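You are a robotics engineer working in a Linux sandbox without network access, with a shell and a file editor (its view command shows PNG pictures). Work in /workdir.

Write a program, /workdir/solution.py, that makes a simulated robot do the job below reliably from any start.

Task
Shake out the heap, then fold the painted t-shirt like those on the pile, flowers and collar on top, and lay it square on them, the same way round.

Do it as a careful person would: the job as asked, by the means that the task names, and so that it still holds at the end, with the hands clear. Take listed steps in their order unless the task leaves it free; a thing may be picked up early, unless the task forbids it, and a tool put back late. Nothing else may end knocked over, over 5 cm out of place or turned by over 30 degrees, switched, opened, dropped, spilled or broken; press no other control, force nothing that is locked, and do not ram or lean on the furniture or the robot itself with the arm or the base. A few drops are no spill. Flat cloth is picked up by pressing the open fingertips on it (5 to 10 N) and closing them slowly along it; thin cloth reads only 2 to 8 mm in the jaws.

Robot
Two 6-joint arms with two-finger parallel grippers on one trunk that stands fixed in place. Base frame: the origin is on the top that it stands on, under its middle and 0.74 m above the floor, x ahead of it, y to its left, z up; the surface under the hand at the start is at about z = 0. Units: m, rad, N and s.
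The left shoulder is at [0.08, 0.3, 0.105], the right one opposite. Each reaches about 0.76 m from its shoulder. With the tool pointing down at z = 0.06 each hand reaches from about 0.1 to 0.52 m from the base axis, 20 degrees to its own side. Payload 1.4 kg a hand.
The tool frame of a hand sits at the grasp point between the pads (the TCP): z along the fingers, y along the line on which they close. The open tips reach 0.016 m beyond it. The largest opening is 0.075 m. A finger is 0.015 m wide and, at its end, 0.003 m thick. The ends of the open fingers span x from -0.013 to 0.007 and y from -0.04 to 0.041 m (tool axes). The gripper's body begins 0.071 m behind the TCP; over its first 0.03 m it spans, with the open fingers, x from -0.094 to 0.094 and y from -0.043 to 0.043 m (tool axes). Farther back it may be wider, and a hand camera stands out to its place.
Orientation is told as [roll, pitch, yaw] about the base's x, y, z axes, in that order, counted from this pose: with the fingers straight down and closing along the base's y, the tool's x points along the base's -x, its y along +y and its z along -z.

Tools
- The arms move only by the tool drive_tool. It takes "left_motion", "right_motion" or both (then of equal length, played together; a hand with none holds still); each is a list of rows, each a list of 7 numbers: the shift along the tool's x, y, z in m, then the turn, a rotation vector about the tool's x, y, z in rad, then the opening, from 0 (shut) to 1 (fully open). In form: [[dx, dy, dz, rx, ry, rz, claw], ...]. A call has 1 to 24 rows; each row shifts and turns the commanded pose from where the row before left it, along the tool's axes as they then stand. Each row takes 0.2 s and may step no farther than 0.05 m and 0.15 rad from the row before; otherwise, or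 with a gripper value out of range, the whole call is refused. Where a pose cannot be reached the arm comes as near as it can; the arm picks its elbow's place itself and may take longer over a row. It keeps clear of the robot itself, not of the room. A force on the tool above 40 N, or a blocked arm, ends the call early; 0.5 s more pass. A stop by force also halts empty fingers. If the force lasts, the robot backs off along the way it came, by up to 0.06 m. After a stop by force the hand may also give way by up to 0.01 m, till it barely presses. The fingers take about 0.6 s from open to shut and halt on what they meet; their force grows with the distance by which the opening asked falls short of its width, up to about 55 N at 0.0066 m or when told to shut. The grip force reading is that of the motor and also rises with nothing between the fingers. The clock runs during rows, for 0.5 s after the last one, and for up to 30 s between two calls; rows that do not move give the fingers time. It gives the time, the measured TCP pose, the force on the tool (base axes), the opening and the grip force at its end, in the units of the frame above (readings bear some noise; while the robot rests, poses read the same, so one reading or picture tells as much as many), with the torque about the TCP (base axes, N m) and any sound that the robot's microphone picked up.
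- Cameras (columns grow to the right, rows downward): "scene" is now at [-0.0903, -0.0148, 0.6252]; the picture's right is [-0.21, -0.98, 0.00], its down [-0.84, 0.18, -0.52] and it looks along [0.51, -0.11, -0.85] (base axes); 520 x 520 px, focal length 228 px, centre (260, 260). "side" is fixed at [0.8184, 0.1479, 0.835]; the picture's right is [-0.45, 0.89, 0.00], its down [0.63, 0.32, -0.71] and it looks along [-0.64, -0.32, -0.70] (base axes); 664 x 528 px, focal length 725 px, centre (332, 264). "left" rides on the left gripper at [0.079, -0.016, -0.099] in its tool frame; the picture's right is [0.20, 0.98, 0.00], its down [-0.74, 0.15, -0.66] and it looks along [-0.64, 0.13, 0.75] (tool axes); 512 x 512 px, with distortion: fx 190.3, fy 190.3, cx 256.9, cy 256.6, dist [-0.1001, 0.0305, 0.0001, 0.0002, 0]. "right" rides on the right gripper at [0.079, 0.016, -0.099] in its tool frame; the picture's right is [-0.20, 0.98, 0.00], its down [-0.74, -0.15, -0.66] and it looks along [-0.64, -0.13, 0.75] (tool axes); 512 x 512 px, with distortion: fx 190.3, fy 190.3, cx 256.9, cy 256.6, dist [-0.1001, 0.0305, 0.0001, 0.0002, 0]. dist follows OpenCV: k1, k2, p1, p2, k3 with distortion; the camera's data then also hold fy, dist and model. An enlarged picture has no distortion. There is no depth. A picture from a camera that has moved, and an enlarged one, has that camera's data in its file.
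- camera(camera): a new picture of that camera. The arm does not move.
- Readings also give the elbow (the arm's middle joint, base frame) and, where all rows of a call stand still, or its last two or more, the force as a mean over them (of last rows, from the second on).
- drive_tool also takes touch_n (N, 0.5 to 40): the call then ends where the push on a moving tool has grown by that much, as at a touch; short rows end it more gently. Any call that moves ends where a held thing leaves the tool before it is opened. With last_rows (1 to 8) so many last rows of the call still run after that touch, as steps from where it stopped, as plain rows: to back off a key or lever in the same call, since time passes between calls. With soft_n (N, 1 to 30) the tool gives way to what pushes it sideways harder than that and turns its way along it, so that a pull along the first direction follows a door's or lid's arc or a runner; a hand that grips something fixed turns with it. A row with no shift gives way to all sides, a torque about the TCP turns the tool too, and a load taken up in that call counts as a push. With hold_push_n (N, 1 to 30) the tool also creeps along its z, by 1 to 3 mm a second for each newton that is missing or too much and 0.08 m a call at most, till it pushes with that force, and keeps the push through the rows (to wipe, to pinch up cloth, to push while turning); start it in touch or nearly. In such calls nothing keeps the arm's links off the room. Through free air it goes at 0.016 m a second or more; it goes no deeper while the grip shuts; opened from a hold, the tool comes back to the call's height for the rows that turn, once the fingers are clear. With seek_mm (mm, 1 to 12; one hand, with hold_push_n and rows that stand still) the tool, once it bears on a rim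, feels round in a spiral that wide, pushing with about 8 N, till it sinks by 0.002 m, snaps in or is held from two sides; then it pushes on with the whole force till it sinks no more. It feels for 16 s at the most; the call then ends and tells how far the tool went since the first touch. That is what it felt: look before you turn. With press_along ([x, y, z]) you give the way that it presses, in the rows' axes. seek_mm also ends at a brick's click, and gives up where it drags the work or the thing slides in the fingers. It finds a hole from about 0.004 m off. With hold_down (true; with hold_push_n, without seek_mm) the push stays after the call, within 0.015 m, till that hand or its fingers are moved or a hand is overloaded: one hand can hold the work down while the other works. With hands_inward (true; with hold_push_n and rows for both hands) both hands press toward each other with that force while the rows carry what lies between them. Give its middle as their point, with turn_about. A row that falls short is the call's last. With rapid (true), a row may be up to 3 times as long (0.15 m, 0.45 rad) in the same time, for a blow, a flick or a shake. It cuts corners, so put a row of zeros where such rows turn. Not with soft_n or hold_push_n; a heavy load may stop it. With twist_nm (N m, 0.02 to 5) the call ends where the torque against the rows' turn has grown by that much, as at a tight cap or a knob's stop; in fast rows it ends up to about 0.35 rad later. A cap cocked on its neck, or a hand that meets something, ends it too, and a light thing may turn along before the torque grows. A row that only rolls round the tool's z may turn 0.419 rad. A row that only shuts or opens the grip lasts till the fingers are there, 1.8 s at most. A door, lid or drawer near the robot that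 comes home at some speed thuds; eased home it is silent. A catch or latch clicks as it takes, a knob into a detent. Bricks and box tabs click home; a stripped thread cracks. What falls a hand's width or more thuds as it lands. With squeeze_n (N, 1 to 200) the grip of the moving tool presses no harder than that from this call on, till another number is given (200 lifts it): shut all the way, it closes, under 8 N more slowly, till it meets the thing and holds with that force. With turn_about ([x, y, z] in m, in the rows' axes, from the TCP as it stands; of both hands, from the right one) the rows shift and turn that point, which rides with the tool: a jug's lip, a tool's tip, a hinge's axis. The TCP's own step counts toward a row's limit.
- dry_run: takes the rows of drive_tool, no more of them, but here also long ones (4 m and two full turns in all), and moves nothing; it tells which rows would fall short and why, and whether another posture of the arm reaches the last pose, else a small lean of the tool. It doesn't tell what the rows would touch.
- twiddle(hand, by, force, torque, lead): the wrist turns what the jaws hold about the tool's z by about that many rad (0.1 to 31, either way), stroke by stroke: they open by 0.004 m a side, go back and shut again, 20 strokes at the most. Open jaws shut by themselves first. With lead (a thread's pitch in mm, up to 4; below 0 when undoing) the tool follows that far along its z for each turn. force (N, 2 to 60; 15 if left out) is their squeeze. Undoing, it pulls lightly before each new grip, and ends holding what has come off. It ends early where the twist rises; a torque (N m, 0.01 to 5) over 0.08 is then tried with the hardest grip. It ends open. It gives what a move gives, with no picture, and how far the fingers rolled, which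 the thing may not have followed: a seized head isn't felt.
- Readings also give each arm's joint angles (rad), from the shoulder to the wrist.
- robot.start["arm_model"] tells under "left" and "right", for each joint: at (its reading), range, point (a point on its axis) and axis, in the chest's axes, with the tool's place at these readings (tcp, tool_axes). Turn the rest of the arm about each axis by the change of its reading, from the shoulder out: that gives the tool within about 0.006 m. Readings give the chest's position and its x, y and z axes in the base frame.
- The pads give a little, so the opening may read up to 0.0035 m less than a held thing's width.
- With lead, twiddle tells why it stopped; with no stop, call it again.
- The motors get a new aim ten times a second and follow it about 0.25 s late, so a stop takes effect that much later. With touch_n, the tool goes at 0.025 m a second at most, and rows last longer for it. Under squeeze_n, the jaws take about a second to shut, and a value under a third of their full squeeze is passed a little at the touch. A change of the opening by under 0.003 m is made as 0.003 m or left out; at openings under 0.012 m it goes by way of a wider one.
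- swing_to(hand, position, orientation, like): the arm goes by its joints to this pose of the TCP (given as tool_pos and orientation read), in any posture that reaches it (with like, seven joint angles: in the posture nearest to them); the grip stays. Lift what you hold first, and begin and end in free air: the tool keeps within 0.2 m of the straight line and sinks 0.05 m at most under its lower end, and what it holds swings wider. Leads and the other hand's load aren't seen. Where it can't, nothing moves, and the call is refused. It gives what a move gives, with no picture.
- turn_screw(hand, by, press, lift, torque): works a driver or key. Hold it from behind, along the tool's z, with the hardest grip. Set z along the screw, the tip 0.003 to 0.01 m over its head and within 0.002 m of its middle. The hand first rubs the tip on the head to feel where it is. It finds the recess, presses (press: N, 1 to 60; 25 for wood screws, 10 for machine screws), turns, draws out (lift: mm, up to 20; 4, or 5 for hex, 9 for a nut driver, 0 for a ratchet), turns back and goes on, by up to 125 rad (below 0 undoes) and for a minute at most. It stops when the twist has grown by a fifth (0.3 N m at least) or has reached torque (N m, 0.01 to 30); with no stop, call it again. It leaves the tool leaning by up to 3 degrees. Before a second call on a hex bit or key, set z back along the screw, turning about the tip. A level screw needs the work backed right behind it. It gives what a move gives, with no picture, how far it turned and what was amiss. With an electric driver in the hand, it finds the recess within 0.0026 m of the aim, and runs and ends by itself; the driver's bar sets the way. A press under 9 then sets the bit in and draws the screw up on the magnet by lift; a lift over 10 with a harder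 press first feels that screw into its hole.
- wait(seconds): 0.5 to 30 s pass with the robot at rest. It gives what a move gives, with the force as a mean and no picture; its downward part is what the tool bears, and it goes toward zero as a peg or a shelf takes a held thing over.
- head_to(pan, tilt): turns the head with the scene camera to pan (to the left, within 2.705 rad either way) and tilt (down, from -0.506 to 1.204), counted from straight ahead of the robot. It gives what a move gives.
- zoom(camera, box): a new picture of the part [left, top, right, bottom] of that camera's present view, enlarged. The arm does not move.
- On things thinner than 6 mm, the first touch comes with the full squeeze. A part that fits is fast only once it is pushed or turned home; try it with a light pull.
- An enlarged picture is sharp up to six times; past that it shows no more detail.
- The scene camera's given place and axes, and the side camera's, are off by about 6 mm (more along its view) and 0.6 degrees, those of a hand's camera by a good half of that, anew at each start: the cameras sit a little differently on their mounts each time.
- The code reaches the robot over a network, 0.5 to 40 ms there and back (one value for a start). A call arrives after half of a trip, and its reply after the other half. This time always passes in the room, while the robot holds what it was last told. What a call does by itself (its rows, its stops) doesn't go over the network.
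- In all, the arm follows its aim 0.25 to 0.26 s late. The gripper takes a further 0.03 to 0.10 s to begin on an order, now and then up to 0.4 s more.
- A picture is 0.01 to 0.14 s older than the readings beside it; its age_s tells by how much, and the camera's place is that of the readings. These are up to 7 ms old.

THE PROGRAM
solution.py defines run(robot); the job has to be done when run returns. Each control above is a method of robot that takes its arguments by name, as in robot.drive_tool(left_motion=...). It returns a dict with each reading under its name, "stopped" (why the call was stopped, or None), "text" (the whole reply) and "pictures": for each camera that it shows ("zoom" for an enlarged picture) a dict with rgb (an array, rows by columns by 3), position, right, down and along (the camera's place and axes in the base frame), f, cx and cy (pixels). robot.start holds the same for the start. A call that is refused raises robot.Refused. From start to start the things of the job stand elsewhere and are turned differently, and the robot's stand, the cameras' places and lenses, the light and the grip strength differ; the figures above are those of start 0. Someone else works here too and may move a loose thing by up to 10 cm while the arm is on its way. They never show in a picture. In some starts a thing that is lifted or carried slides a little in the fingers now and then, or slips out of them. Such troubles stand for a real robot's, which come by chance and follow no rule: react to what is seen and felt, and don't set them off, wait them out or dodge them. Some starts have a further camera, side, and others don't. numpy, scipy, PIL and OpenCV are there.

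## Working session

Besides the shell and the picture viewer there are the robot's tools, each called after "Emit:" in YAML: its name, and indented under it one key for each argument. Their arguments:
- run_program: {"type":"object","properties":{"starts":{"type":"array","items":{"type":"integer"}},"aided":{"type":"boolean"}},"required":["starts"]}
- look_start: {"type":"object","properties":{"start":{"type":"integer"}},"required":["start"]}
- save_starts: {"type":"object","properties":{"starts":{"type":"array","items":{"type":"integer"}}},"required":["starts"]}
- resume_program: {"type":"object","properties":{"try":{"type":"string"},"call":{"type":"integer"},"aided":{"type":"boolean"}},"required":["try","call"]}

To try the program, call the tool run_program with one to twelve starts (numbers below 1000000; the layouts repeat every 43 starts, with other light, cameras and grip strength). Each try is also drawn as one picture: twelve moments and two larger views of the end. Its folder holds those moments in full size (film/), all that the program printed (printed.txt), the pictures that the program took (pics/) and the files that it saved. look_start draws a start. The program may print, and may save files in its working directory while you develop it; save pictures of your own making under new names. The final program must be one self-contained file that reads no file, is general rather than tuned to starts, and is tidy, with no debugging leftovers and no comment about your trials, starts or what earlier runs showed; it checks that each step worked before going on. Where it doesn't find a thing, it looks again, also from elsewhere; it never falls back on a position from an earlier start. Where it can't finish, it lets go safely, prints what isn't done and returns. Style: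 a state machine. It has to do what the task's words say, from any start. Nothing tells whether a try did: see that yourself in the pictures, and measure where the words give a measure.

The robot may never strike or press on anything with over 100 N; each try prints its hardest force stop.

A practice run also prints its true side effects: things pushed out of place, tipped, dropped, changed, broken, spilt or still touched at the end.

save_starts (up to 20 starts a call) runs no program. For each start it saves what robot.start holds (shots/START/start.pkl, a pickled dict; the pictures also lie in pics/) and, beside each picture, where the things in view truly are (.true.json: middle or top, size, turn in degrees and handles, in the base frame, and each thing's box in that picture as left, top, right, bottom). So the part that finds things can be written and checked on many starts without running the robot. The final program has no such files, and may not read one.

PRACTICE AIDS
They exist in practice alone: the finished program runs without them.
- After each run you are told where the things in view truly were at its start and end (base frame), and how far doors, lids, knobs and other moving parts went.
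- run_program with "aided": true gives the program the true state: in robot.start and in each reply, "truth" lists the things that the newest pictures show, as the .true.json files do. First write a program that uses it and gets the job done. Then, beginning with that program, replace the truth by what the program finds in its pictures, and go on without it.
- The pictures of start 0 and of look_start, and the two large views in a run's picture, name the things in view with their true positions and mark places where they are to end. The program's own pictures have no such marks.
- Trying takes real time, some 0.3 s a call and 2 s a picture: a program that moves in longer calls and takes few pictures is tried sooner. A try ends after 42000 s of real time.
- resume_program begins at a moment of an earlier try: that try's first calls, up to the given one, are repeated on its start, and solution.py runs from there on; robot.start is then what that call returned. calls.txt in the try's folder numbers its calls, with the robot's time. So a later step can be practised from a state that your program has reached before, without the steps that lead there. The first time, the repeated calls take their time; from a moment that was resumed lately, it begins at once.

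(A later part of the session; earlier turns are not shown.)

```bash
cd /workdir/dev && cat p3.py
```

```text
# ------------------------------------------------------------------ motion

def leg(step=0.048, rows=1, curved=False, **goals):
    """A stretch of way, straight or curved round the arm's foot.

    Each hand's goal is (point, axes, jaw), with None for no change.
    """
    return step, rows, curved, goals


def through(goals, step=0.035):
    return [leg(step, **each) for each in goals]


class Arms:
    """Both arms, commanded by where their fingertips are to be."""

    def __init__(self, robot, eye):
        self.robot, self.room = robot, eye.room
        self.reply = robot.start
        self.error = {hand: np.zeros(9) for hand in HANDS}
        self.sent = {hand: self.reading(hand) for hand in HANDS}
        self.wish = {hand: self.sent[hand][1] for hand in HANDS}
        self.jaw = {hand: OPENING for hand in HANDS}
        self.rests = {}

    def find_rest(self, hand, eye, cloth):
        """A pose in which the arm hides the least of the table, and none of these points, from the scene camera."""
        swing, radius, z = np.mgrid[-1.3:0.65:0.1, 0.22:0.58:0.04, 0.1:0.17:0.06].reshape(3, -1)
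        points = at(BASE[hand] + radius[:, None] * heading(-SIDE[hand] * swing), z)
        axes = tool_axes(hand, points, np.outer(2 * z + 3 * (radius - 0.38).clip(0), [1, 0, 0]))
        balls = forward(hand, inverse(hand, points, axes))[2]
        table = at(np.mgrid[0.1:0.72:0.04, -0.4:0.45:0.04].reshape(2, -1).T, 0)
        table = table[self.room.inside(table) > 0]
        hidden = [(eye.uncovered(table, each, BALLS) < 0.02).mean() + 2 * (eye.uncovered(cloth, each, BALLS) < 0.04).mean() for each in balls]
        costs = (hidden + 10 * self.room.fault(hand, points, axes) + 2 * (0.035 - self.room.clearance(balls)).clip(0)
                 + 0.03 * norm(points - self.sent[hand][0]))
        self.rests[hand] = points[costs.argmin()], axes[costs.argmin()]

    def reading(self, hand):
        roll, pitch, yaw = self.reply[hand + "_orientation"]
        axes = turn(2, yaw) @ turn(1, pitch) @ turn(0, roll) @ DOWN
        return np.array(self.reply[hand + "_tool_pos"]) + axes @ TIP, axes

    @staticmethod
    def corrected(hand, pose, error):
        """The true pose behind a reading, given offsets of the joints and a shift."""
        tip, axes, _ = forward(hand, inverse(hand, *pose) + error[:6])
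        return tip + error[6:], axes

    def uncorrected(self, hand, point, axes):
        error = self.error[hand]
        return forward(hand, inverse(hand, point - error[6:], axes) - error[:6])[:2]

    def pose(self, hand):
        return self.corrected(hand, self.reading(hand), self.error[hand])

    def aim(self, hand):
        return self.corrected(hand, self.sent[hand], self.error[hand])

    def balls(self, hand):
        return forward(hand, inverse(hand, *self.pose(hand)))[2]

    def width(self, hand):
        return self.reply[hand + "_grip_width"]

    def trace(self, legs):
        """Each hand's way in small steps of point, attitude and jaw; its last wish for axes; where the legs end."""
        ways = {}
        for hand in HANDS:
            point, axes = self.aim(hand)
            ways[hand] = [np.r_[point, attitude(hand, point, axes), self.jaw[hand]]]
        wishes, marks = dict(self.wish), [0]
        for _, _, curved, goals in legs:
            ends = {hand: way[-1].copy() for hand, way in ways.items()}
            for hand, (point, wish, jaw) in goals.items():
                end = ends[hand]
                end[:3], end[6] = end[:3] if point is None else point, end[6] if jaw is None else jaw
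                if point is not None or wish is not None:
                    wishes[hand] = wishes[hand] if wish is None else wish
                    angles = attitude(hand, end[:3], wishes[hand])
                    if wish is None:
                        angles[2] = end[5] + wrap(angles[2] - end[5])
                    end[3:6] = self.room.lean(hand, end[:3], angles)[0]
            count = 1 + int(max(max(norm((ends[hand] - way[-1])[:3]) / 0.02, norm((ends[hand] - way[-1])[3:6]) / 0.12)
                                for hand, way in ways.items()))
            for hand, way in ways.items():
                steps = np.linspace(way[-1], ends[hand], count + 1)
                if curved:
                    outward = steps[[0, -1], :2] - BASE[hand]
                    swing, radius = np.linspace(*np.c_[bearing(outward), norm(outward)], count + 1).T
                    steps[:, :2] = BASE[hand] + radius[:, None] * heading(swing)
                way.extend(steps[1:])
            marks.append(marks[-1] + count)
        return {hand: np.array(way) for hand, way in ways.items()}, wishes, marks

    def plan(self, legs, unchecked=0):
        """The poses of each moving hand row by row, the last wishes for axes, and the worst fault on the way."""
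        ways, wishes, marks = self.trace(legs)
        moving = [hand for hand in HANDS if any(hand in each[-1] for each in legs)]
        for hand in moving:
            ways[hand][:, 3:6] = self.room.lean_along(hand, ways[hand][:, :3], ways[hand][:, 3:6])
        poses = {hand: (way[:, :3], tool_axes(hand, way[:, :3], way[:, 3:6])) for hand, way in ways.items()}
        faults = [self.room.fault(hand, *poses[hand]) for hand in moving] + [crowding(poses["left"], poses["right"])]
        shifts = np.max([norm(np.diff(points, axis=0)) for points, _ in poses.values()], 0)
        turns = np.max([Rotation.from_matrix(axes[:-1].swapaxes(1, 2) @ axes[1:]).magnitude() for _, axes in poses.values()], 0)
        grace = (1.3 - np.r_[0, np.cumsum(shifts)] / 0.2).clip(0, 1)
        fault = max((each - each[0] * grace)[marks[unchecked]:].max() for each in faults)
        stations, careful = [], 0.6 * ndimage.minimum_filter1d(apart(poses["left"], poses["right"]), 7)[1:].clip(0.04)
        for (step, count, _, _), first, last in zip(legs, marks, marks[1:]):
            steps = np.minimum(step, careful + 2 * (careful - 0.04).clip(0))
            times = np.maximum(np.maximum(shifts / steps, turns / np.where(steps > 0.05, 0.3, 0.14))[first:last], 1e-6)
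            times = np.r_[0, np.cumsum(times)]
            count = max(count, int(np.ceil(times[-1] - 0.03)))
            stations += list(np.interp(np.linspace(0, times[-1], count + 1)[1:], times, np.arange(first, last + 1)))
        rows = {hand: np.array([np.interp(stations, np.arange(len(column)), column) for column in ways[hand].T]).T for hand in moving}
        return ({hand: [(row[:3], tool_axes(hand, row[:3], row[3:6]), row[6]) for row in rows[hand]] for hand in moving},
                wishes, fault)

    def rows(self, ways, most_shift, most_turn):
        """Relative rows for drive_tool; a step that is too long is cut up."""
        rows = {hand: [] for hand in ways}
        last = {hand: (self.sent[hand][0] - self.sent[hand][1] @ TIP, self.sent[hand][1]) for hand in ways}
        for poses in zip(*ways.values()):
            goals = {hand: (point - axes @ TIP, axes, jaw) for hand, (point, axes, jaw) in zip(ways, poses)}
            parts = int(max(max(norm(goals[hand][0] - last[hand][0]) / most_shift,
                                norm(rotvec(last[hand][1], goals[hand][1])) / most_turn) for hand in ways)) + 1
            for hand, (point, axes, jaw) in goals.items():
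                shift, spin = (point - last[hand][0]) / parts, rotvec(last[hand][1], axes) / parts
                frame = last[hand][1]
                for _ in range(parts):
                    rows[hand].append([float(v) for v in (*(frame.T @ shift), *spin, np.clip(jaw / OPENING, 0, 1))])
                    frame = frame @ Rotation.from_rotvec(spin).as_matrix()
                last[hand] = point, axes
        return rows

    def move(self, *legs):
        self.move_best([legs])

    def press(self, *legs):
        """Play legs whose goals lie beyond what the hands touch."""
        self.play(*self.plan(legs)[:2], False)

    def move_best(self, routes):
        legs, ways, wishes = self.choose(routes)
        self.play(ways, wishes, any(each[0] > 0.05 for each in legs))

    def choose(self, routes):
        """The first clear one of the routes, else the best if it is nearly clear, with its plan."""
        plans = []
        for legs in routes:
            plans.append((legs, *self.plan(legs)))
            if plans[-1][3] < 0.004:
                break
        *best, fault = min(plans, key=lambda plan: plan[3])
        if fault > 0.014:
            raise Setback("the arms have no clear way")
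        return best

    def move_true(self, legs):
        """Play legs with the hands' lag made up for, if there is room for that."""
        self.move_best([self.made_up(legs), legs])

    def play(self, ways, wishes, rapid):
        ways = {hand: [(*self.uncorrected(hand, point, axes), jaw) for point, axes, jaw in way]
                for hand, way in ways.items()}
        rows = self.rows(ways, *((0.149, 0.449) if rapid else (0.0499, 0.149)))
        self.wish = wishes
        options = {"rapid": True} if rapid else {}
        for first in range(0, max(map(len, rows.values())), 24):
            part = {hand + "_motion": rows[hand][first:first + 24] for hand in rows}
            self.reply = self.robot.drive_tool(**part, **options)
            stopped = self.reply["stopped"]
            trouble = stopped or ("hand out of reach" in self.reply["text"] and "a hand fell short")
            if trouble:
                for hand in ways:
                    self.jaw[hand] = part[hand + "_motion"][-1][6] * OPENING
                    self.settle(hand, not stopped)
                raise Setback(trouble)
        for hand, way in ways.items():
            self.sent[hand], self.jaw[hand] = way[-1][:2], way[-1][2]

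    def settle(self, hand, anew):
        """Take the measured pose for the commanded one, as it is after a stop or else once it is sent anew."""
        self.sent[hand] = self.reading(hand)
        if anew:
            with suppress(self.robot.Refused):
                self.reply = self.robot.swing_to(hand=hand, position=self.reply[hand + "_tool_pos"], like=self.reply[hand + "_joint angles"],
                                                 orientation=self.reply[hand + "_orientation"])

    @staticmethod
    def pressing(hand, point, axes, force):
        """The pose to send a hand to, so that its soft joints press straight down at a point with a force."""
        q = inverse(hand, point, axes)
        levers = (forward(hand, q[..., None, :] + 0.01 * np.eye(6))[0] - forward(hand, q[..., None, :])[0])[..., 2] / 0.01
        tip, axes, _ = forward(hand, q - force * levers / STIFFNESS)
        return tip - 0.004 * UP, axes

    def pinch_options(self, hand, point, closing, slack, rough=False):
        """The best axes for level fingertips that close near a direction, and their costs."""
        yaw, tilt = np.radians(np.mgrid[-180:180:20, -39:40:13] if rough else np.mgrid[-180:180:10, -48:49:6]).reshape(2, -1)
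        point, closing = point[..., None, :], closing[..., None, :]
        axes = turn(2, bearing(closing) - np.pi / 2 + yaw) @ turn(1, tilt) @ DOWN
        faults = self.room.fault(hand, point, axes) * (1 + rough)
        if not rough:
            faults += self.room.fault(hand, *self.pressing(hand, point, axes, 8.0)) + self.room.fault(hand, point + 0.055 * UP, axes)
        roll = attitude(hand, point, axes)[..., 2]
        costs = 1000 * faults + (np.sin(yaw) / slack) ** 4 + 2 * tilt ** 2 + 12 * tilt ** 4 + 0.1 * roll ** 2 + 100 * (np.abs(roll) > 1.85)
        best = np.argsort(costs)[..., :12 if rough else 90]
        return np.take_along_axis(axes, best[..., None, None], -3), np.take_along_axis(costs, best, -1)

    def attitudes(self, ways, wishes):
        """Goals that take both hands on from their first poses, turned as nearly as room allows to the wished axes; their cost."""
        grid = np.mgrid[-0.6:1.81:0.15, -0.9:0.91:0.3, -1.8:1.81:0.45].reshape(3, -1).T
        stages = []
        for i in range(len(ways["left"])):
            options, edge = [], unit(ways["left"][i] - ways["right"][i])
            for hand in HANDS:
                point, wish = ways[hand][i], wishes[hand][i]
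                angles = np.vstack([attitude(hand, point, wish), grid])
                axes = tool_axes(hand, point, angles)
                balls = forward(hand, inverse(hand, point, axes))[2]
                costs = 300 * self.room.fault(hand, point, axes) + 2 * (1 - axes @ (edge @ wish) @ edge) + 0.7 * (1 - axes[:, :, 2] @ wish[:, 2])
                best = np.argsort(costs)[:150] if stages else [0]
                options.append((angles[best], costs[best], balls[best, 4:]))
            angles, costs, balls = zip(*options)
            gaps = cdist(balls[0].reshape(-1, 3), balls[1].reshape(-1, 3)).reshape(balls[0].shape[:2] * 2) - BALLS[4:, None, None] - BALLS[4:]
            total = costs[0][:, None] + costs[1] + 400 * (0.03 - gaps.min((1, 3))).clip(0)
            changes = [cdist(now, before, "sqeuclidean") for now, before in zip(angles, stages[-1][0] if stages else angles)]
            if stages:
                total += (((stages[-1][1] + changes[0][..., None]).min(1))[:, None] + changes[1]).min(2)
            stages.append((angles, total, changes))
        chosen, ahead = [], 0
        for angles, total, changes in reversed(stages):
            picks = np.unravel_index((total + ahead).argmin(), total.shape)
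            ahead = changes[0][picks[0]][:, None] + changes[1][picks[1]]
            chosen.insert(0, [each[pick] for each, pick in zip(angles, picks)])
        return self.polished(ways, wishes, np.array(chosen))

    def polished(self, ways, wishes, rough):
        """Goals with rough attitudes bettered, so that the arms keep clear between the marks too; their cost."""
        marks = np.arange(len(rough))
        blend = (1 - np.abs(np.arange(0.25, marks[-1] + 0.1, 0.25)[:, None] - marks)).clip(0)
        edges = ways["left"] - ways["right"]
        edges = (edges / norm(edges)[:, None])[..., None]

        def misfits(free):
            angles = np.concatenate([np.broadcast_to(rough[:1], (len(free), 1, 2, 3)), free.reshape(len(free), -1, 2, 3)], 1)
            parts, poses = [np.diff(angles, axis=1), 10 * (np.abs(angles[..., 1:]) - [1.25, 1.88]).clip(0)], []
            for i, hand in enumerate(HANDS):
                points = blend @ ways[hand]
                poses.append((points, tool_axes(hand, points, blend @ angles[:, :, i])))
                astray = tool_axes(hand, ways[hand], angles[:, :, i]) - wishes[hand]
                parts += [150 * self.room.fault(hand, *poses[-1]), astray @ wishes[hand].swapaxes(1, 2) @ edges, 0.6 * astray[..., 2]]
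            parts.append(200 * (0.03 - apart(*poses)).clip(0))
            return np.hstack([part.reshape(len(free), -1) for part in parts])

        def slopes(free):
            values = misfits(free + 0.01 * np.eye(len(free) + 1, len(free), -1))
            return (values[1:] - values[0]).T / 0.01

        fit = least_squares(lambda free: misfits(free[None])[0], rough[1:].ravel() + 0.003, slopes, max_nfev=25, ftol=1e-3)
        return [{hand: (ways[hand][i], tool_axes(hand, ways[hand][i], angles), None) for hand, angles in zip(HANDS, pair)}
                for i, pair in enumerate(fit.x.reshape(-1, 2, 3), 1)], 2 * fit.cost

    def made_up(self, legs):
        """The legs with their goals shifted by as much as the hands now trail and sag."""
        lags = {hand: np.clip(self.aim(hand)[0] - self.pose(hand)[0], -0.012, [0.012, 0.012, 0.03]) for hand in HANDS}
        return [(*pace, {hand: (point + lags[hand], *rest) for hand, (point, *rest) in goals.items()}) for *pace, goals in legs]

    def detour(self, goals):
        """Legs by which the hands get round each other and the room, found by growing random trees from both ends."""
        poses = [{hand: self.aim(hand) for hand in HANDS}, {hand: goals.get(hand, self.aim(hand))[:2] for hand in HANDS}]
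        ends = np.array([[np.r_[point, self.room.lean(hand, point, attitude(hand, point, axes))[0]]
                          for hand, (point, axes) in each.items()] for each in poses])
        scale, moving = np.array([1.0, 1.0, 1.0, 0.2, 0.2, 0.12]), np.array([[hand in goals] for hand in HANDS])

        def faults(states):
            pair = [(each[:, :3], tool_axes(hand, each[:, :3], each[:, 3:])) for hand, each in zip(HANDS, states.swapaxes(0, 1))]
            floor = (ends[:, None, :, 2] + 0.4 * (norm(states[..., :2] - ends[:, None, :, :2]) - 0.03).clip(0)).min(0).clip(None, 0.07)
            return sum(map(self.room.fault, HANDS, *zip(*pair))) + crowding(*pair) + (floor - states[..., 2]).clip(0).sum(-1)

        def advance(here, there):
            states = np.linspace(here, there, 2 + int(norm((there - here) * scale).max() / 0.015))
            grace = (1.3 - norm((states - ends[:, None]) * scale).max(-1) / 0.15).clip(0, 1)
            good = np.argmax(np.r_[faults(states) > 0.002 + end_faults @ grace, True])
            return states[good - 1 if good == len(states) else max(good - 2, 0)]

        def grow(tree, target):
            path = min(tree, key=lambda path: np.square((path[-1] - target) * scale).sum())
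            tree.append([*path, advance(path[-1], target)])
            return tree[-1][-1]

        end_faults, trees, dice = faults(ends), [[[end]] for end in ends], np.random.default_rng(0)
        for count in range(500):
            target = ends[0] + dice.uniform(-0.3, 1.3, (2, 1)).clip(0, 1) * (ends[1] - ends[0])
            target += moving * dice.uniform(0, 0.14, (2, 1)) * dice.normal(size=(2, 6)) / scale
            reached = grow(trees[count % 2], target)
            if np.allclose(grow(trees[1 - count % 2], reached), reached):
                path = trees[0][-1] + trees[1][-1][-2::-1]
                while len(path) > 1:
                    path = next((path[i:] for i in range(len(path) - 1, 1, -1) if np.allclose(advance(path[0], path[i]), path[i])), path[1:])
                    yield leg(0.06, **{hand: (state[:3], tool_axes(hand, state[:3], state[3:]), goals[hand][2])
                                       for hand, state in zip(HANDS, path[0]) if hand in goals})
                return
        raise Setback("the arms have no clear way")

    def travel(self, **goals):
        """Go through free air to goals, coming from above where there is room for that."""
        def routes():
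            lifts = {hand: (at(self.aim(hand)[0], 0.09), None, None) for hand in goals if self.aim(hand)[0][2] < 0.07}
            overs = {hand: (at(point, max(0.09, point[2])), *rest) for hand, (point, *rest) in goals.items()}
            downs = {hand: goal for hand, goal in goals.items() if goal[0][2] < 0.09}
            yield [each for each in (leg(0.07, **lifts), leg(0.08, curved=True, **overs), leg(0.03, **downs)) if each[-1]]
            yield list(self.detour(goals))

        self.move_best(routes())

    def park(self, *hands):
        """Take hands out of the scene camera's view of the table."""
        goals = {hand: (*self.rests[hand], None) for hand in hands or HANDS if norm(self.aim(hand)[0] - self.rests[hand][0]) > 0.04}
        if goals:
            self.travel(**goals)


def calibrate(arms, eye):
    """Show the fingertips over free spots of the table, touch them, and fit the arms' and the camera's errors."""
    grid, room = eye.GRID, eye.room
    sights, touches = [], []
    for hand in HANDS:
        options = []
        for xy in np.mgrid[0.16:0.6:0.035, -0.3:0.31:0.035].reshape(2, -1).T:
            point = at(xy, 0.04)
            angles, fault = room.lean(hand, point, np.zeros(3))
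            if fault > 0 or abs(angles[0]) > 0.5 or room.inside(xy) < 0.05:
                continue
            axes = tool_axes(hand, point, angles + np.outer([-0.9, -0.45, 0, 0.45, 0.9], UP))
            poses = {hand: (point, axes), OTHER[hand]: arms.aim(OTHER[hand])}
            faults = room.fault(hand, point, axes) + room.fault(hand, at(xy, 0), axes) + crowding(poses["left"], poses["right"])
            margins = [min(eye.uncovered(point, balls[:-2], BALLS[:-2] + 0.012), eye.uncovered(point, arms.balls(OTHER[hand]), BALLS))
                       for balls in forward(hand, inverse(hand, point, axes))[2]] - 100 * faults
            if margins.max() > 0.02:
                options.append((point, axes[margins.argmax()]))
        tried, wanted = [], len(sights) + 6
        while len(sights) < wanted and len(tried) < 9:
            free = -grid.depth(eye.view().cloth)
            options = [(point, axes) for point, axes in options if grid.sample(free, point) > 0.05]
            if not options:
                break
            apart = [min([norm(point - t) for t in tried], default=-norm(point - [0.3, 0, 0])) for point, _ in options]
            point, axes = options.pop(int(np.argmax(apart)))
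            tried.append(point)
            try:
                arms.travel(**{hand: (point, axes, 0.0)})
                pose = arms.reading(hand)
                picture = eye.close_up([pose[0] + 0.07 * at(heading(k * np.pi / 2), 0) for k in range(4)])
                pixel = find_fingertip(picture, pose[0], pose[1][:, 2])
                if pixel is not None:
                    sights.append((hand, pose, picture, pixel))
                arms.press(leg(0.008, **{hand: (*arms.pressing(hand, at(point, -0.004), axes, 4.0), None)}))
                touches.append((hand, arms.reading(hand)))
            except Setback:
                continue
        arms.park(hand)
    fit_errors(arms, eye, sights, touches)
    return sights, touches


def fit_errors(arms, eye, sights, touches):
    spread = np.array([0.01] * 3 + [0.006] * 3 + ([0.015, 0.015, 0.02, 0.04, 0.04, 0.03] + [0.003] * 3) * 2)

    def misfit(x):
        errors = dict(zip(HANDS, x[6:].reshape(2, 9)))
        gaps = [Arms.corrected(hand, pose, errors[hand])[0][2] for hand, pose in touches]
        for hand, pose, picture, pixel in sights:
            point, _ = Arms.corrected(hand, pose, errors[hand])
            gaps += list((project(picture, point, x[:6]) - pixel) * norm(point - picture["position"]) / picture["f"])
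        return np.array(gaps) / 0.002

    def soft(x):
        gaps = misfit(x * spread)
        return np.r_[gaps / (1 + (gaps / 2.5) ** 2) ** 0.35, x]

    x = least_squares(soft, np.zeros(24), max_nfev=12).x * spread
    eye.error = x[:6]
    arms.error = dict(zip(HANDS, x[6:].reshape(2, 9)))
    return misfit(x) * 2
```

```bash
cd /workdir/dev && cat p4.py
```

```text
# ---------------------------------------------------------- handling cloth

Grip = namedtuple("Grip", "point axes")


class Sight:
    """The shirt in one view: its cells, its outline, the part of that which is clear of hidden places, and its tips."""

    def __init__(self, view, mask, hidden):
        self.view, self.grid, self.mask, self.hidden = view, view.grid, mask, hidden
        self.middle = self.grid.xy[mask].mean(0)
        self.flowers = self.grid.xy[mask & view.yellow]
        self.rim = self.grid.outline(mask)
        self.edge = self.rim[self.grid.sample(self.grid.depth(hidden), self.rim) < -0.005]
        disc = np.mgrid[-1:1.01:0.2, -1:1.01:0.2].reshape(2, -1).T
        disc = disc[norm(disc) < 1.01] * 0.04
        covered = self.grid.sample(mask, self.rim[:, None] + disc)
        share = ndimage.uniform_filter1d(covered.mean(1), 5, mode="wrap")
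        peaks = np.flatnonzero((share == ndimage.minimum_filter1d(share, 25, mode="wrap")) & (share < 0.43))
        self.corners = []
        for i in peaks[np.argsort(share[peaks])]:
            if all(norm(self.rim[i] - corner[0]) > 0.015 for corner in self.corners):
                self.corners.append((self.rim[i], unit(covered[i] @ disc), share[i]))


class Box:
    """The rectangle round a folded shirt: its frame, whose y points to the collar, its half sizes, and how well the shirt fills it."""

    def __init__(self, rim, collar):
        angle, low, high = self.bounds(rim, collar)
        self.frame, self.collar = Site(spun((low + high) / 2, angle), angle), across(heading(angle))
        self.width, self.length = (high - low) / 2
        self.fill = cv2.contourArea(rim.astype(np.float32)) / np.prod(high - low)

    @staticmethod
    def bounds(rim, collar):
        degrees = cv2.minAreaRect(rim.astype(np.float32))[2]
        angle = max(np.radians(degrees + np.arange(4) * 90), key=lambda angle: across(heading(angle)) @ collar)
        return angle, *np.percentile(spun(rim, -angle), [4, 96], axis=0)

    def fits(self, shortest, longest):
        return 0.165 < 2 * self.width < 0.215 and shortest < 2 * self.length < longest and self.fill > 0.85


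class Packet(Box):
    """The rectangle round the shirt once it is folded in half, set by its fold, since the collar's end may lie loose."""

    @staticmethod
    def bounds(rim, collar):
        angle = bearing(collar) - np.pi / 2
        for reach in (0.05, 0.03, 0.02):
            x, y = spun(rim, -angle).T
            left, right = np.percentile(x[y < y.min() + 0.09], [12, 88])
            fold = (np.abs(x - (left + right) / 2) < 0.06) & (y < np.percentile(y, 10) + reach)
            turned, angle = angle, angle + np.arctan(np.polyfit(x[fold], y[fold], 1)[0])
        return turned, np.array([left, np.median(y[fold])]), np.array([right, np.percentile(y, 96)])


class Site:
    """A place and direction on the table at which a move, told in its own frame, is made."""

    def __init__(self, origin, angle):
        self.origin, self.angle = origin, np.asarray(angle)

    def __call__(self, points):
        points = np.asarray(points, float)
        if self.angle.ndim:
            points = points[..., None, :]
        return at(self.origin + spun(points[..., :2], self.angle), points[..., 2])

    def ways(self, ways):
        return {hand: self(way) for hand, way in ways.items()}


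class Haul:
    """Ways for both hands to draw the folded shirt by its fold over the table and up onto the pile.

    A pose is the shirt's middle and its angle; side tells which side of it the left hand holds.
    """
    CORNERS = np.array([(x, y, 0) for x in (-0.09, 0.09) for y in (-0.115, 0.0, 0.105)])
    CLIMB = np.array([(0.28, 0.03), (0.26, 0.08), (0.21, 0.12), (0.13, 0.12), (0.032, 0.12), (0.011, 0.093), (0.0, 0.065)])
    STOPS = np.mgrid[0.15:0.66:0.035, -0.5:0.4:0.035, -np.pi:3.1:np.pi / 12].reshape(3, -1).T
    REGRIP = 4.0

    def __init__(self, bench):
        self.bench, pile = bench, bench.pile
        ahead = self.CLIMB[:, :1]
        slants = np.linspace(-0.8, 0.8, 17)
        middles = Site(pile.middle, pile.angle)(np.stack(np.broadcast_arrays(slants * (ahead - 0.05).clip(0), ahead, 0), -1))
        climbs = at(middles[..., :2], pile.angle)
        costs = np.minimum(*[self.strain(climbs[0], side) for side in (1, -1)]) + self.cramped(climbs[0]) + 3 * slants ** 2
        self.climb = climbs[:, costs.argmin()]

    @staticmethod
    def unwound(poses, side):
        """The poses with the angles that they are reached at without crossing the arms."""
        return at(poses, side * np.pi / 2 + wrap(poses[..., 2] - side * np.pi / 2))

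    @staticmethod
    def tips(hand, points):
        """Where fingertips must be to hold cloth at points: far out they point outward, and there their reach ends."""
        outward = points[..., :2] - BASE[hand]
        short = np.interp(norm(outward), [0.5, 0.72, 0.795, 0.995], [0.0, 0.018, 0.018, 0.218])
        return points - at(outward * (short / norm(outward))[..., None], 0)

    def strain(self, poses, side, z=0.04):
        """How hard it is for the arms to hold the shirt in poses."""
        site = Site(poses[:, :2], poses[:, 2])
        points = {hand: site([0.07 * side * SIDE[hand], -0.1, z]) for hand in HANDS}
        line = self.unwound(poses, side)[:, 2] - side * np.pi / 2
        crossed = sum((SIDE[hand] * (bearing(point[:, :2] - BASE[hand]) - line) - 1.35).clip(0) for hand, point in points.items())
        return 8 * crossed ** 2 + sum(self.bench.reach.cost(hand, self.tips(hand, point)) for hand, point in points.items())

    def cramped(self, poses):
        return self.bench.unfit(Site(poses[:, :2], poses[:, 2])(self.CORNERS)).sum(0)

    def costs(self, starts, ends, side):
        """How bad it is to go straight between poses; the shirt follows best forward, less well sideways and not backward."""
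        poses = np.linspace(*np.broadcast_arrays(self.unwound(starts, side), self.unwound(ends, side)), 6)
        steps = np.diff(poses, axis=0)
        aside, back = np.moveaxis(spun(steps[..., :2], -poses[1:, :, 2] + steps[..., 2] / 2), -1, 0)
        sliding = 2 * np.abs(aside - 0.06 * steps[..., 2]) + 0.5 * np.abs(back) + 30 * back.clip(0) + 0.6 * np.abs(steps[..., 2])
        later = poses[1:].reshape(-1, 3)
        return sliding.sum(0) + 0.5 * (self.strain(later, side) + self.cramped(later)).reshape(5, -1).max(0)

    def onward(self, poses, side):
        """How bad it is to go straight from poses to the pile and up on it."""
        return self.costs(poses, self.climb[0], side) + 0.5 * self.strain(self.climb[3:], side, 0.12).max()

    def trouble(self, poses):
        return np.minimum(self.onward(poses, 1), self.onward(poses, -1)).clip(None, 2 * self.REGRIP)

    def routes(self, pose):
        """Routes from a pose, the best first: the side, the poses, their heights and whether they end on the pile."""
        firsts = {side: self.costs(pose, self.STOPS, side) for side in (1, -1)}
        seconds = {side: self.onward(self.STOPS, side) for side in (1, -1)}
        regrip = {side: self.REGRIP + self.strain(self.STOPS, side, 0.0) for side in (1, -1)}
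        options = [(side, side == then, firsts[side] + seconds[then] + (side != then) * regrip[then]) for side in (1, -1) for then in (1, -1)]
        for _ in range(5):
            side, onto, costs = min(options, key=lambda option: option[2].min())
            stop = self.STOPS[costs.argmin()]
            print('  route', side, onto, stop, round(costs.min(), 1))
            costs += 2 * (norm((self.STOPS - stop) * [1, 1, 0.15]) < 0.08) + 0.7
            marks = self.unwound(np.array([pose, stop, self.climb[0]][:2 + onto]), side)
            poses = np.vstack([np.linspace(here, there, 2 + int(norm((there - here) * [1, 1, 0.2]) / 0.11))[1:] for here, there in zip(marks, marks[1:])])
            climb = self.unwound(self.climb, side)[1:][:99 * onto]
            yield side, np.vstack([marks[0], poses, climb]), np.r_[np.full(1 + len(poses), 0.025), self.CLIMB[1:1 + len(climb), 1]], onto


class Bench:
    """The robot at its table: what it sees, and the moves that it makes with cloth."""

    def __init__(self, robot):
        self.eye = Eye(robot)
        self.room, self.grid = self.eye.room, self.eye.GRID
        self.arms = Arms(robot, self.eye)
        self.reach = Reach(self.room)
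        self.pile = None
        self.holding = set()

    def look(self):
        view = self.eye.view()
        self.pile.follow(view)
        table = self.room.inside(self.grid.xy) > -0.15
        hidden = self.pile.mask(self.grid)
        parts = blobs(morph(view.cloth & table & ~hidden, cv2.MORPH_OPEN, 2), 1500)
        if not parts:
            raise Setback("the shirt is not to be seen")
        return Sight(view, parts[0], hidden)

    def grips(self, *choices, slack=1.1):
        """Poses to pinch in and their cost, the best first; a choice gives each hand a point and a way of closing."""
        found = []
        for spots in choices:
            options = {hand: (self.arms.aim(hand)[0][None], self.arms.aim(hand)[1][None], np.zeros(1), np.ones(1)) for hand in HANDS}
            for hand, (point, closing) in spots.items():
                axes, costs = self.arms.pinch_options(hand, point, closing, slack)
                costs += 100 * (self.room.inside(point) < 0.02) + 100 * (self.pile.distance(point) < 0.025)
                options[hand] = np.array([point, point + 0.04 * UP]), axes, costs, axes[:, :2, 1] @ closing > 0
            left, right = options["left"], options["right"]
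            gaps = apart((left[0][:, None, None], left[1][:, None]), (right[0][:, None, None], right[1])).min(0)
            costs = left[2][:, None] + right[2] + 1200 * (0.026 - gaps).clip(0) + 12 * (0.05 - gaps).clip(0)
            flips = 2 * left[3][:, None] + right[3]
            for flip in np.unique(flips):
                best = np.unravel_index(np.where(flips == flip, costs, np.inf).argmin(), costs.shape)
                found.append(({hand: Grip(spots[hand][0], options[hand][1][i]) for hand, i in zip(HANDS, best) if hand in spots}, costs[best]))
        return sorted(found, key=lambda each: each[1])

    @staticmethod
    def either_way(*spots):
        return [dict(zip(HANDS, order)) for order in (spots, spots[::-1])]

    def best_course(self, choices, course):
        """Of the ways to pinch, the one that best allows the course to follow; gives it, and the goals of that course."""
        plans = []
        for grips, cost in choices:
            if cost < min(choices[0][1] + 5, 14):
                goals, more = self.arms.attitudes(*course(grips))
                lifted = leg(**{hand: (grip.point + 0.025 * UP, grip.axes, None) for hand, grip in grips.items()})
                fault = self.arms.plan([lifted, *through(goals)], 1)[2]
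                plans += [(cost + 0.25 * more + 300 * fault, grips, goals)] * int(fault < 0.014)
                print('  course', round(cost, 1), round(more, 1), round(fault, 3), [attitude(h, *grips[h][:2]).round(1).tolist() for h in HANDS])
        if not plans:
            raise Setback("the hands have no room for the next move")
        return min(plans, key=lambda plan: plan[0])[1:]

    def rough_costs(self, spots, slack):
        """Roughly what it costs to pinch with both hands, for many pairs of points and ways of closing."""
        (left, costs), (right, more) = (self.arms.pinch_options(hand, *spots[hand], slack, True) for hand in HANDS)
        gaps = apart((spots["left"][0][:, None, None], left[:, :, None]), (spots["right"][0][:, None, None], right[:, None]))
        return (costs[:, :, None] + more[:, None] + 600 * (0.03 - gaps).clip(0)).min((1, 2))

    def pinch(self, grips, opening=0.04, force=7.0):
        """Press the open fingertips on the cloth, close them slowly along it and lift a little."""
        arms = self.arms
        arms.travel(**{hand: (point + 0.055 * UP, axes, opening) for hand, (point, axes) in grips.items()})
        aims = {hand: (point + at(point - arms.pose(hand)[0], 0), axes) for hand, (point, axes) in grips.items()}

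        def above(height):
            return {hand: (point + height * UP, axes, None) for hand, (point, axes) in aims.items()}

        def pressed(share, jaw=None):
            return {hand: (*arms.pressing(hand, *aim, share * force), jaw) for hand, aim in aims.items()}

        self.holding |= set(grips)
        arms.press(leg(0.02, **above(0.006)), leg(rows=3, **pressed(0.9)))
        try:
            arms.press(leg(rows=7, **pressed(1.15, 0.0)), leg(rows=2, **pressed(1.0)))
        except Setback:
            arms.press(leg(rows=3, **pressed(1.0, 0.0)))
        arms.press(leg(0.02, **above(0.025)))
        self.check_hold()

    def check_hold(self):
        if any(self.arms.width(hand) < 0.001 for hand in self.holding):
            raise Setback("a hand holds no cloth")

    def release(self, *hands, rise=0.06, stroke=np.zeros(2)):
        """Let go, smooth the pinched edges with a stroke, and draw the fingers back and up."""
        arms = self.arms

        def each(share, back, jaw=None):
            aims = {hand: arms.aim(hand) for hand in hands}
            return {hand: (point + at(share * stroke, 0.003) + back * unit(0.6 * UP - axes[:, 2]), None, jaw) for hand, (point, axes) in aims.items()}

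        arms.move_best([leg(rows=3, **each(0.4 * reach, 0, 0.03)), leg(0.02, **each(reach, 0)), leg(0.03, **each(reach, share * rise))]
                       for reach, share in ((1, 1), (1, 0.5), (0.4, 1), (0, 1), (0, 0.5), (0, 0)))
        self.holding -= set(hands)

    def unfit(self, xy):
        """How bad a place on the table is for cloth to lie."""
        xy = xy[..., :2]
        feet = np.minimum(np.minimum(norm(xy - BASE["left"]), norm(xy - BASE["right"])), norm(xy)) - 0.06
        walls = self.room.from_walls(xy)
        room = np.array([self.pile.distance(xy) - 0.01, feet, self.room.inside(xy), walls - 0.03, xy[..., 0] - 0.04])
        return (30 * (-room).clip(0) + 2 * (0.04 - room).clip(0, 0.04)).sum(0)

    def sites(self, ways, cloth, angles, later, trouble):
        """Sites at which the hands can follow their ways, the cloth finds room and later points are in reach."""
        x, y, angle = (a.ravel() for a in np.meshgrid(np.arange(0.12, 0.56, 0.015), np.arange(-0.33, 0.34, 0.015), angles))
        origin, costs = np.c_[x, y], 0.5 * np.hypot(x - 0.3, y)

        def reaching(site, points):
            return sum(np.min([self.reach.cost(hand, site(each)) for hand in HANDS if key != OTHER[hand]], 0).max(0)
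                       for key, each in points.items())

        def cramped(site):
            spots = [site(point) for each in later.values() for point in each]
            return sum(150 * (0.04 - np.minimum(self.pile.distance(spot), self.room.inside(spot) + 0.01)).clip(0) for spot in spots)

        def crowded(site):
            points = {hand: site(ways[hand]) if hand in ways else self.arms.aim(hand)[0] for hand in HANDS}
            return 50 * crowding(*[(point, self.holding_axes(hand, point)) for hand, point in points.items()]).max(0)

        for term, keep in ((lambda site: reaching(site, {hand: way[[0, -1]] for hand, way in ways.items()}), 12000),
                           (lambda site: reaching(site, ways) + 2.5 * reaching(site, later) + cramped(site) + self.unfit(site(cloth)).sum(0), 1200),
                           (trouble, 400), (crowded, 400)):
            costs = costs + term(Site(origin, angle))
            best = np.argsort(costs)[:keep]
            origin, angle, costs = origin[best], angle[best], costs[best]
        penalties = np.zeros(len(costs))
        for _ in range(10):
            best = (costs + penalties).argmin()
            yield Site(origin[best], angle[best]), costs[best]
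            penalties += 0.5 * (norm(origin - origin[best]) + 0.2 * np.abs(angle - angle[best]) < 0.035)

    def site(self, ways, cloth, angles, later, trouble=lambda site: 0):
        """The best of the sites whose ways the arms can really take, and its cost."""
        tried = []
        for site, cost in self.sites(ways, np.array(cloth), np.radians(angles), later, trouble):
            extra = 200 * self.arms.plan(self.along(site.ways(ways)), 1)[2]
            tried.append((site, cost + extra))
            if extra < 0.3:
                break
        return min(tried, key=lambda each: each[1])

    @staticmethod
    def holding_axes(hand, point):
        """Axes for hanging cloth, the fingers pointing the more outward the higher and farther they are."""
        tilt = np.minimum(2.4 * point[..., 2] + 3 * (norm(point[..., :2] - BASE[hand]) - 0.48).clip(0), 1.3)
        return tool_axes(hand, point, tilt[..., None] * [1, 0, 0])

    def along(self, ways, step=0.06):
        """Legs that take held cloth through each hand's points."""
        return [leg(step, **{hand: (point, self.holding_axes(hand, point), None) for hand, point in zip(ways, points)})
                for points in zip(*ways.values())]

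    def hoist(self, ways):
        """Lift held cloth to the first points of the ways, straight or else by going up them backward."""
        heres = {hand: self.arms.aim(hand)[0] for hand in ways}
        last = len(next(iter(ways.values()))) - 1
        routes = []
        for join in dict.fromkeys((last // 2, 1, 0, last)):
            for rise in (0.12, 0.04):
                first = {hand: (at(here + 0.15 * (ways[hand][join] - here), here[2] + rise), None, None) for hand, here in heres.items()}
                routes.append([leg(0.07, **first), *self.along({hand: way[join::-1] for hand, way in ways.items()}, 0.07)])
        self.arms.move_best(routes)
        self.check_hold()

    def shake(self, way, times):
        """Jerk the hanging cloth to and fro along a way."""
        aims = {hand: self.arms.aim(hand) for hand in self.holding}
        back, rest = ({hand: (*each, None) for hand, each in goals.items()} for goals in (aims, dict.fromkeys(aims, (None, None))))
        jerks = [{hand: (point + size * unit(way - drop * UP), axes, None) for hand, (point, axes) in aims.items()}
                 for size, drop in ((0.1, 0.2), (0.07, 0.5), (0.05, 1.0))]
        self.arms.move_best(through([jerk, back, rest], 0.14) * times for jerk in jerks)
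        self.check_hold()

    def onto(self, poses, ways):
        """The ways, with a start put before them on which the hands swing round from their poses and rise where there is room."""
        left, right = (np.array([poses[hand][0], ways[hand][0]]) for hand in HANDS)
        angles = wrap(bearing(left - right) - np.pi / 2) + np.pi / 2
        shares, options = np.array([0.0, 0.25, 0.6]), []
        angle, span = (np.interp(shares, [0, 1], ends) for ends in (angles, norm(left - right)))
        for power, early, out in np.mgrid[0.8:2.1:0.6, 0:0.31:0.3, 0:0.11:0.05].reshape(3, -1).T:
            middle = (left + right)[0] / 2 + np.outer(shares + early * (shares > 0), np.diff(left + right, axis=0) / 2) + np.outer(shares > 0, [out, 0, 0])
            start = {hand: at(middle[:, :2] + SIDE[hand] * span[:, None] / 2 * heading(angle), np.interp(shares ** power, [0, 1], ends[:, 2]))
                     for hand, ends in zip(HANDS, (left, right))}
            options.append((sum(self.reach.cost(hand, start[hand][1:] + nudge).sum() for hand in HANDS for nudge in ([0, 0, 0], [-0.03, 0, 0.02]))
                            + 0.1 * power + 0.2 * early + out, start))
        start = min(options, key=lambda option: option[0])[1]
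        return {hand: np.vstack([start[hand], ways[hand]]) for hand in HANDS}

    def slung(self, poses, holds, ways):
        """The course from poses onto two ways and along them, with the cloth between the hands untwisted.

        A hold is the axes in which a hand has pinched, with the direction in which the cloth runs from there to the other hand.
        """
        ways = self.onto(poses, ways)
        edges = ways["left"] - ways["right"]
        edges /= norm(edges)[:, None]
        wishes = {}
        for hand, (axes, run) in holds.items():
            fingers = Rotation.from_rotvec(-np.minimum(2.4 * ways[hand][:, 2:], 1.2) * edges).apply(-UP)
            held, hung = (np.stack([edge, down, np.cross(edge, down)], -1) for edge, down in ((at(run, 0), -UP), (-SIDE[hand] * edges, fingers)))
            wishes[hand] = np.concatenate([poses[hand][1][None], (hung @ held.T @ axes)[1:]])
        return ways, wishes

    @staticmethod
    def widened(goals, by):
        """The goals with the hands farther apart."""
        return [{hand: (point + by / 2 * unit(point - each[OTHER[hand]][0]), *rest) for hand, (point, *rest) in each.items()} for each in goals]

    def tauten(self, goal, most, step):
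        """Draw the hands apart from a goal till the cloth between them is taut; gives how much farther than the goal's that is."""
        span, extra = norm(goal["left"][0] - goal["right"][0]), 0.0
        while True:
            self.arms.move(*through(self.widened([goal], extra), 0.05))
            self.check_hold()
            held_back = span + extra - norm(self.arms.pose("left")[0] - self.arms.pose("right")[0])
            if held_back > 0.014 or span + extra >= most:
                return extra - 2 * max(held_back - 0.018, 0)
            extra = min(extra + step, most - span + 1e-6)

    def fold(self, choices, target, arch, opening=0.04):
        """Pinch the cloth, carry the pinched points over in an arch to their targets, and let go."""
        angles = np.radians([0, 40, 70, 100, 130, 155, 180])[:, None]
        shares = (1 - np.cos(angles)) / 2
        onward = unit(sum(target(grip.point) - grip.point for grip in choices[0][0].values())[:2])
        leaning = Rotation.from_rotvec(0.8 * shares * at(across(onward), 0)).as_matrix()

        def course(grips):
            shifts = {hand: target(grip.point) - grip.point for hand, grip in grips.items()}
            return ({hand: grips[hand].point + shares * shift + (0.02 + arch * np.sin(angles) * norm(shift) / 2) * UP for hand, shift in shifts.items()},
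                    {hand: leaning @ grip.axes for hand, grip in grips.items()})

        grips, goals = self.best_course(choices, course)
        self.pinch(grips, opening)
        self.arms.move(*through(goals[:-1]))
        self.arms.move_true(through(goals[-1:]))
        self.check_hold()
        self.release(*HANDS, stroke=0.015 * onward)

    def put_down(self):
        """Lower whatever the hands hold toward the middle of the table and let it go."""
        arms = self.arms
        heres = {hand: arms.aim(hand)[0] for hand in self.holding}
        try:
            if any(here[2] > 0.12 and arms.width(hand) > 0.001 for hand, here in heres.items()):
                spots = {hand: np.array([0.28, 0.12 * SIDE[hand] * (len(heres) - 1), 0.1]) for hand in heres}
                arms.move_best([self.along({hand: [at(here + share * (spots[hand] - here), 0.1), spots[hand]]
                                            for hand, here in heres.items()}) for share in (0.9, 0.5, 0.0)])
        finally:
            if heres:
                self.release(*heres, rise=0.04)
```

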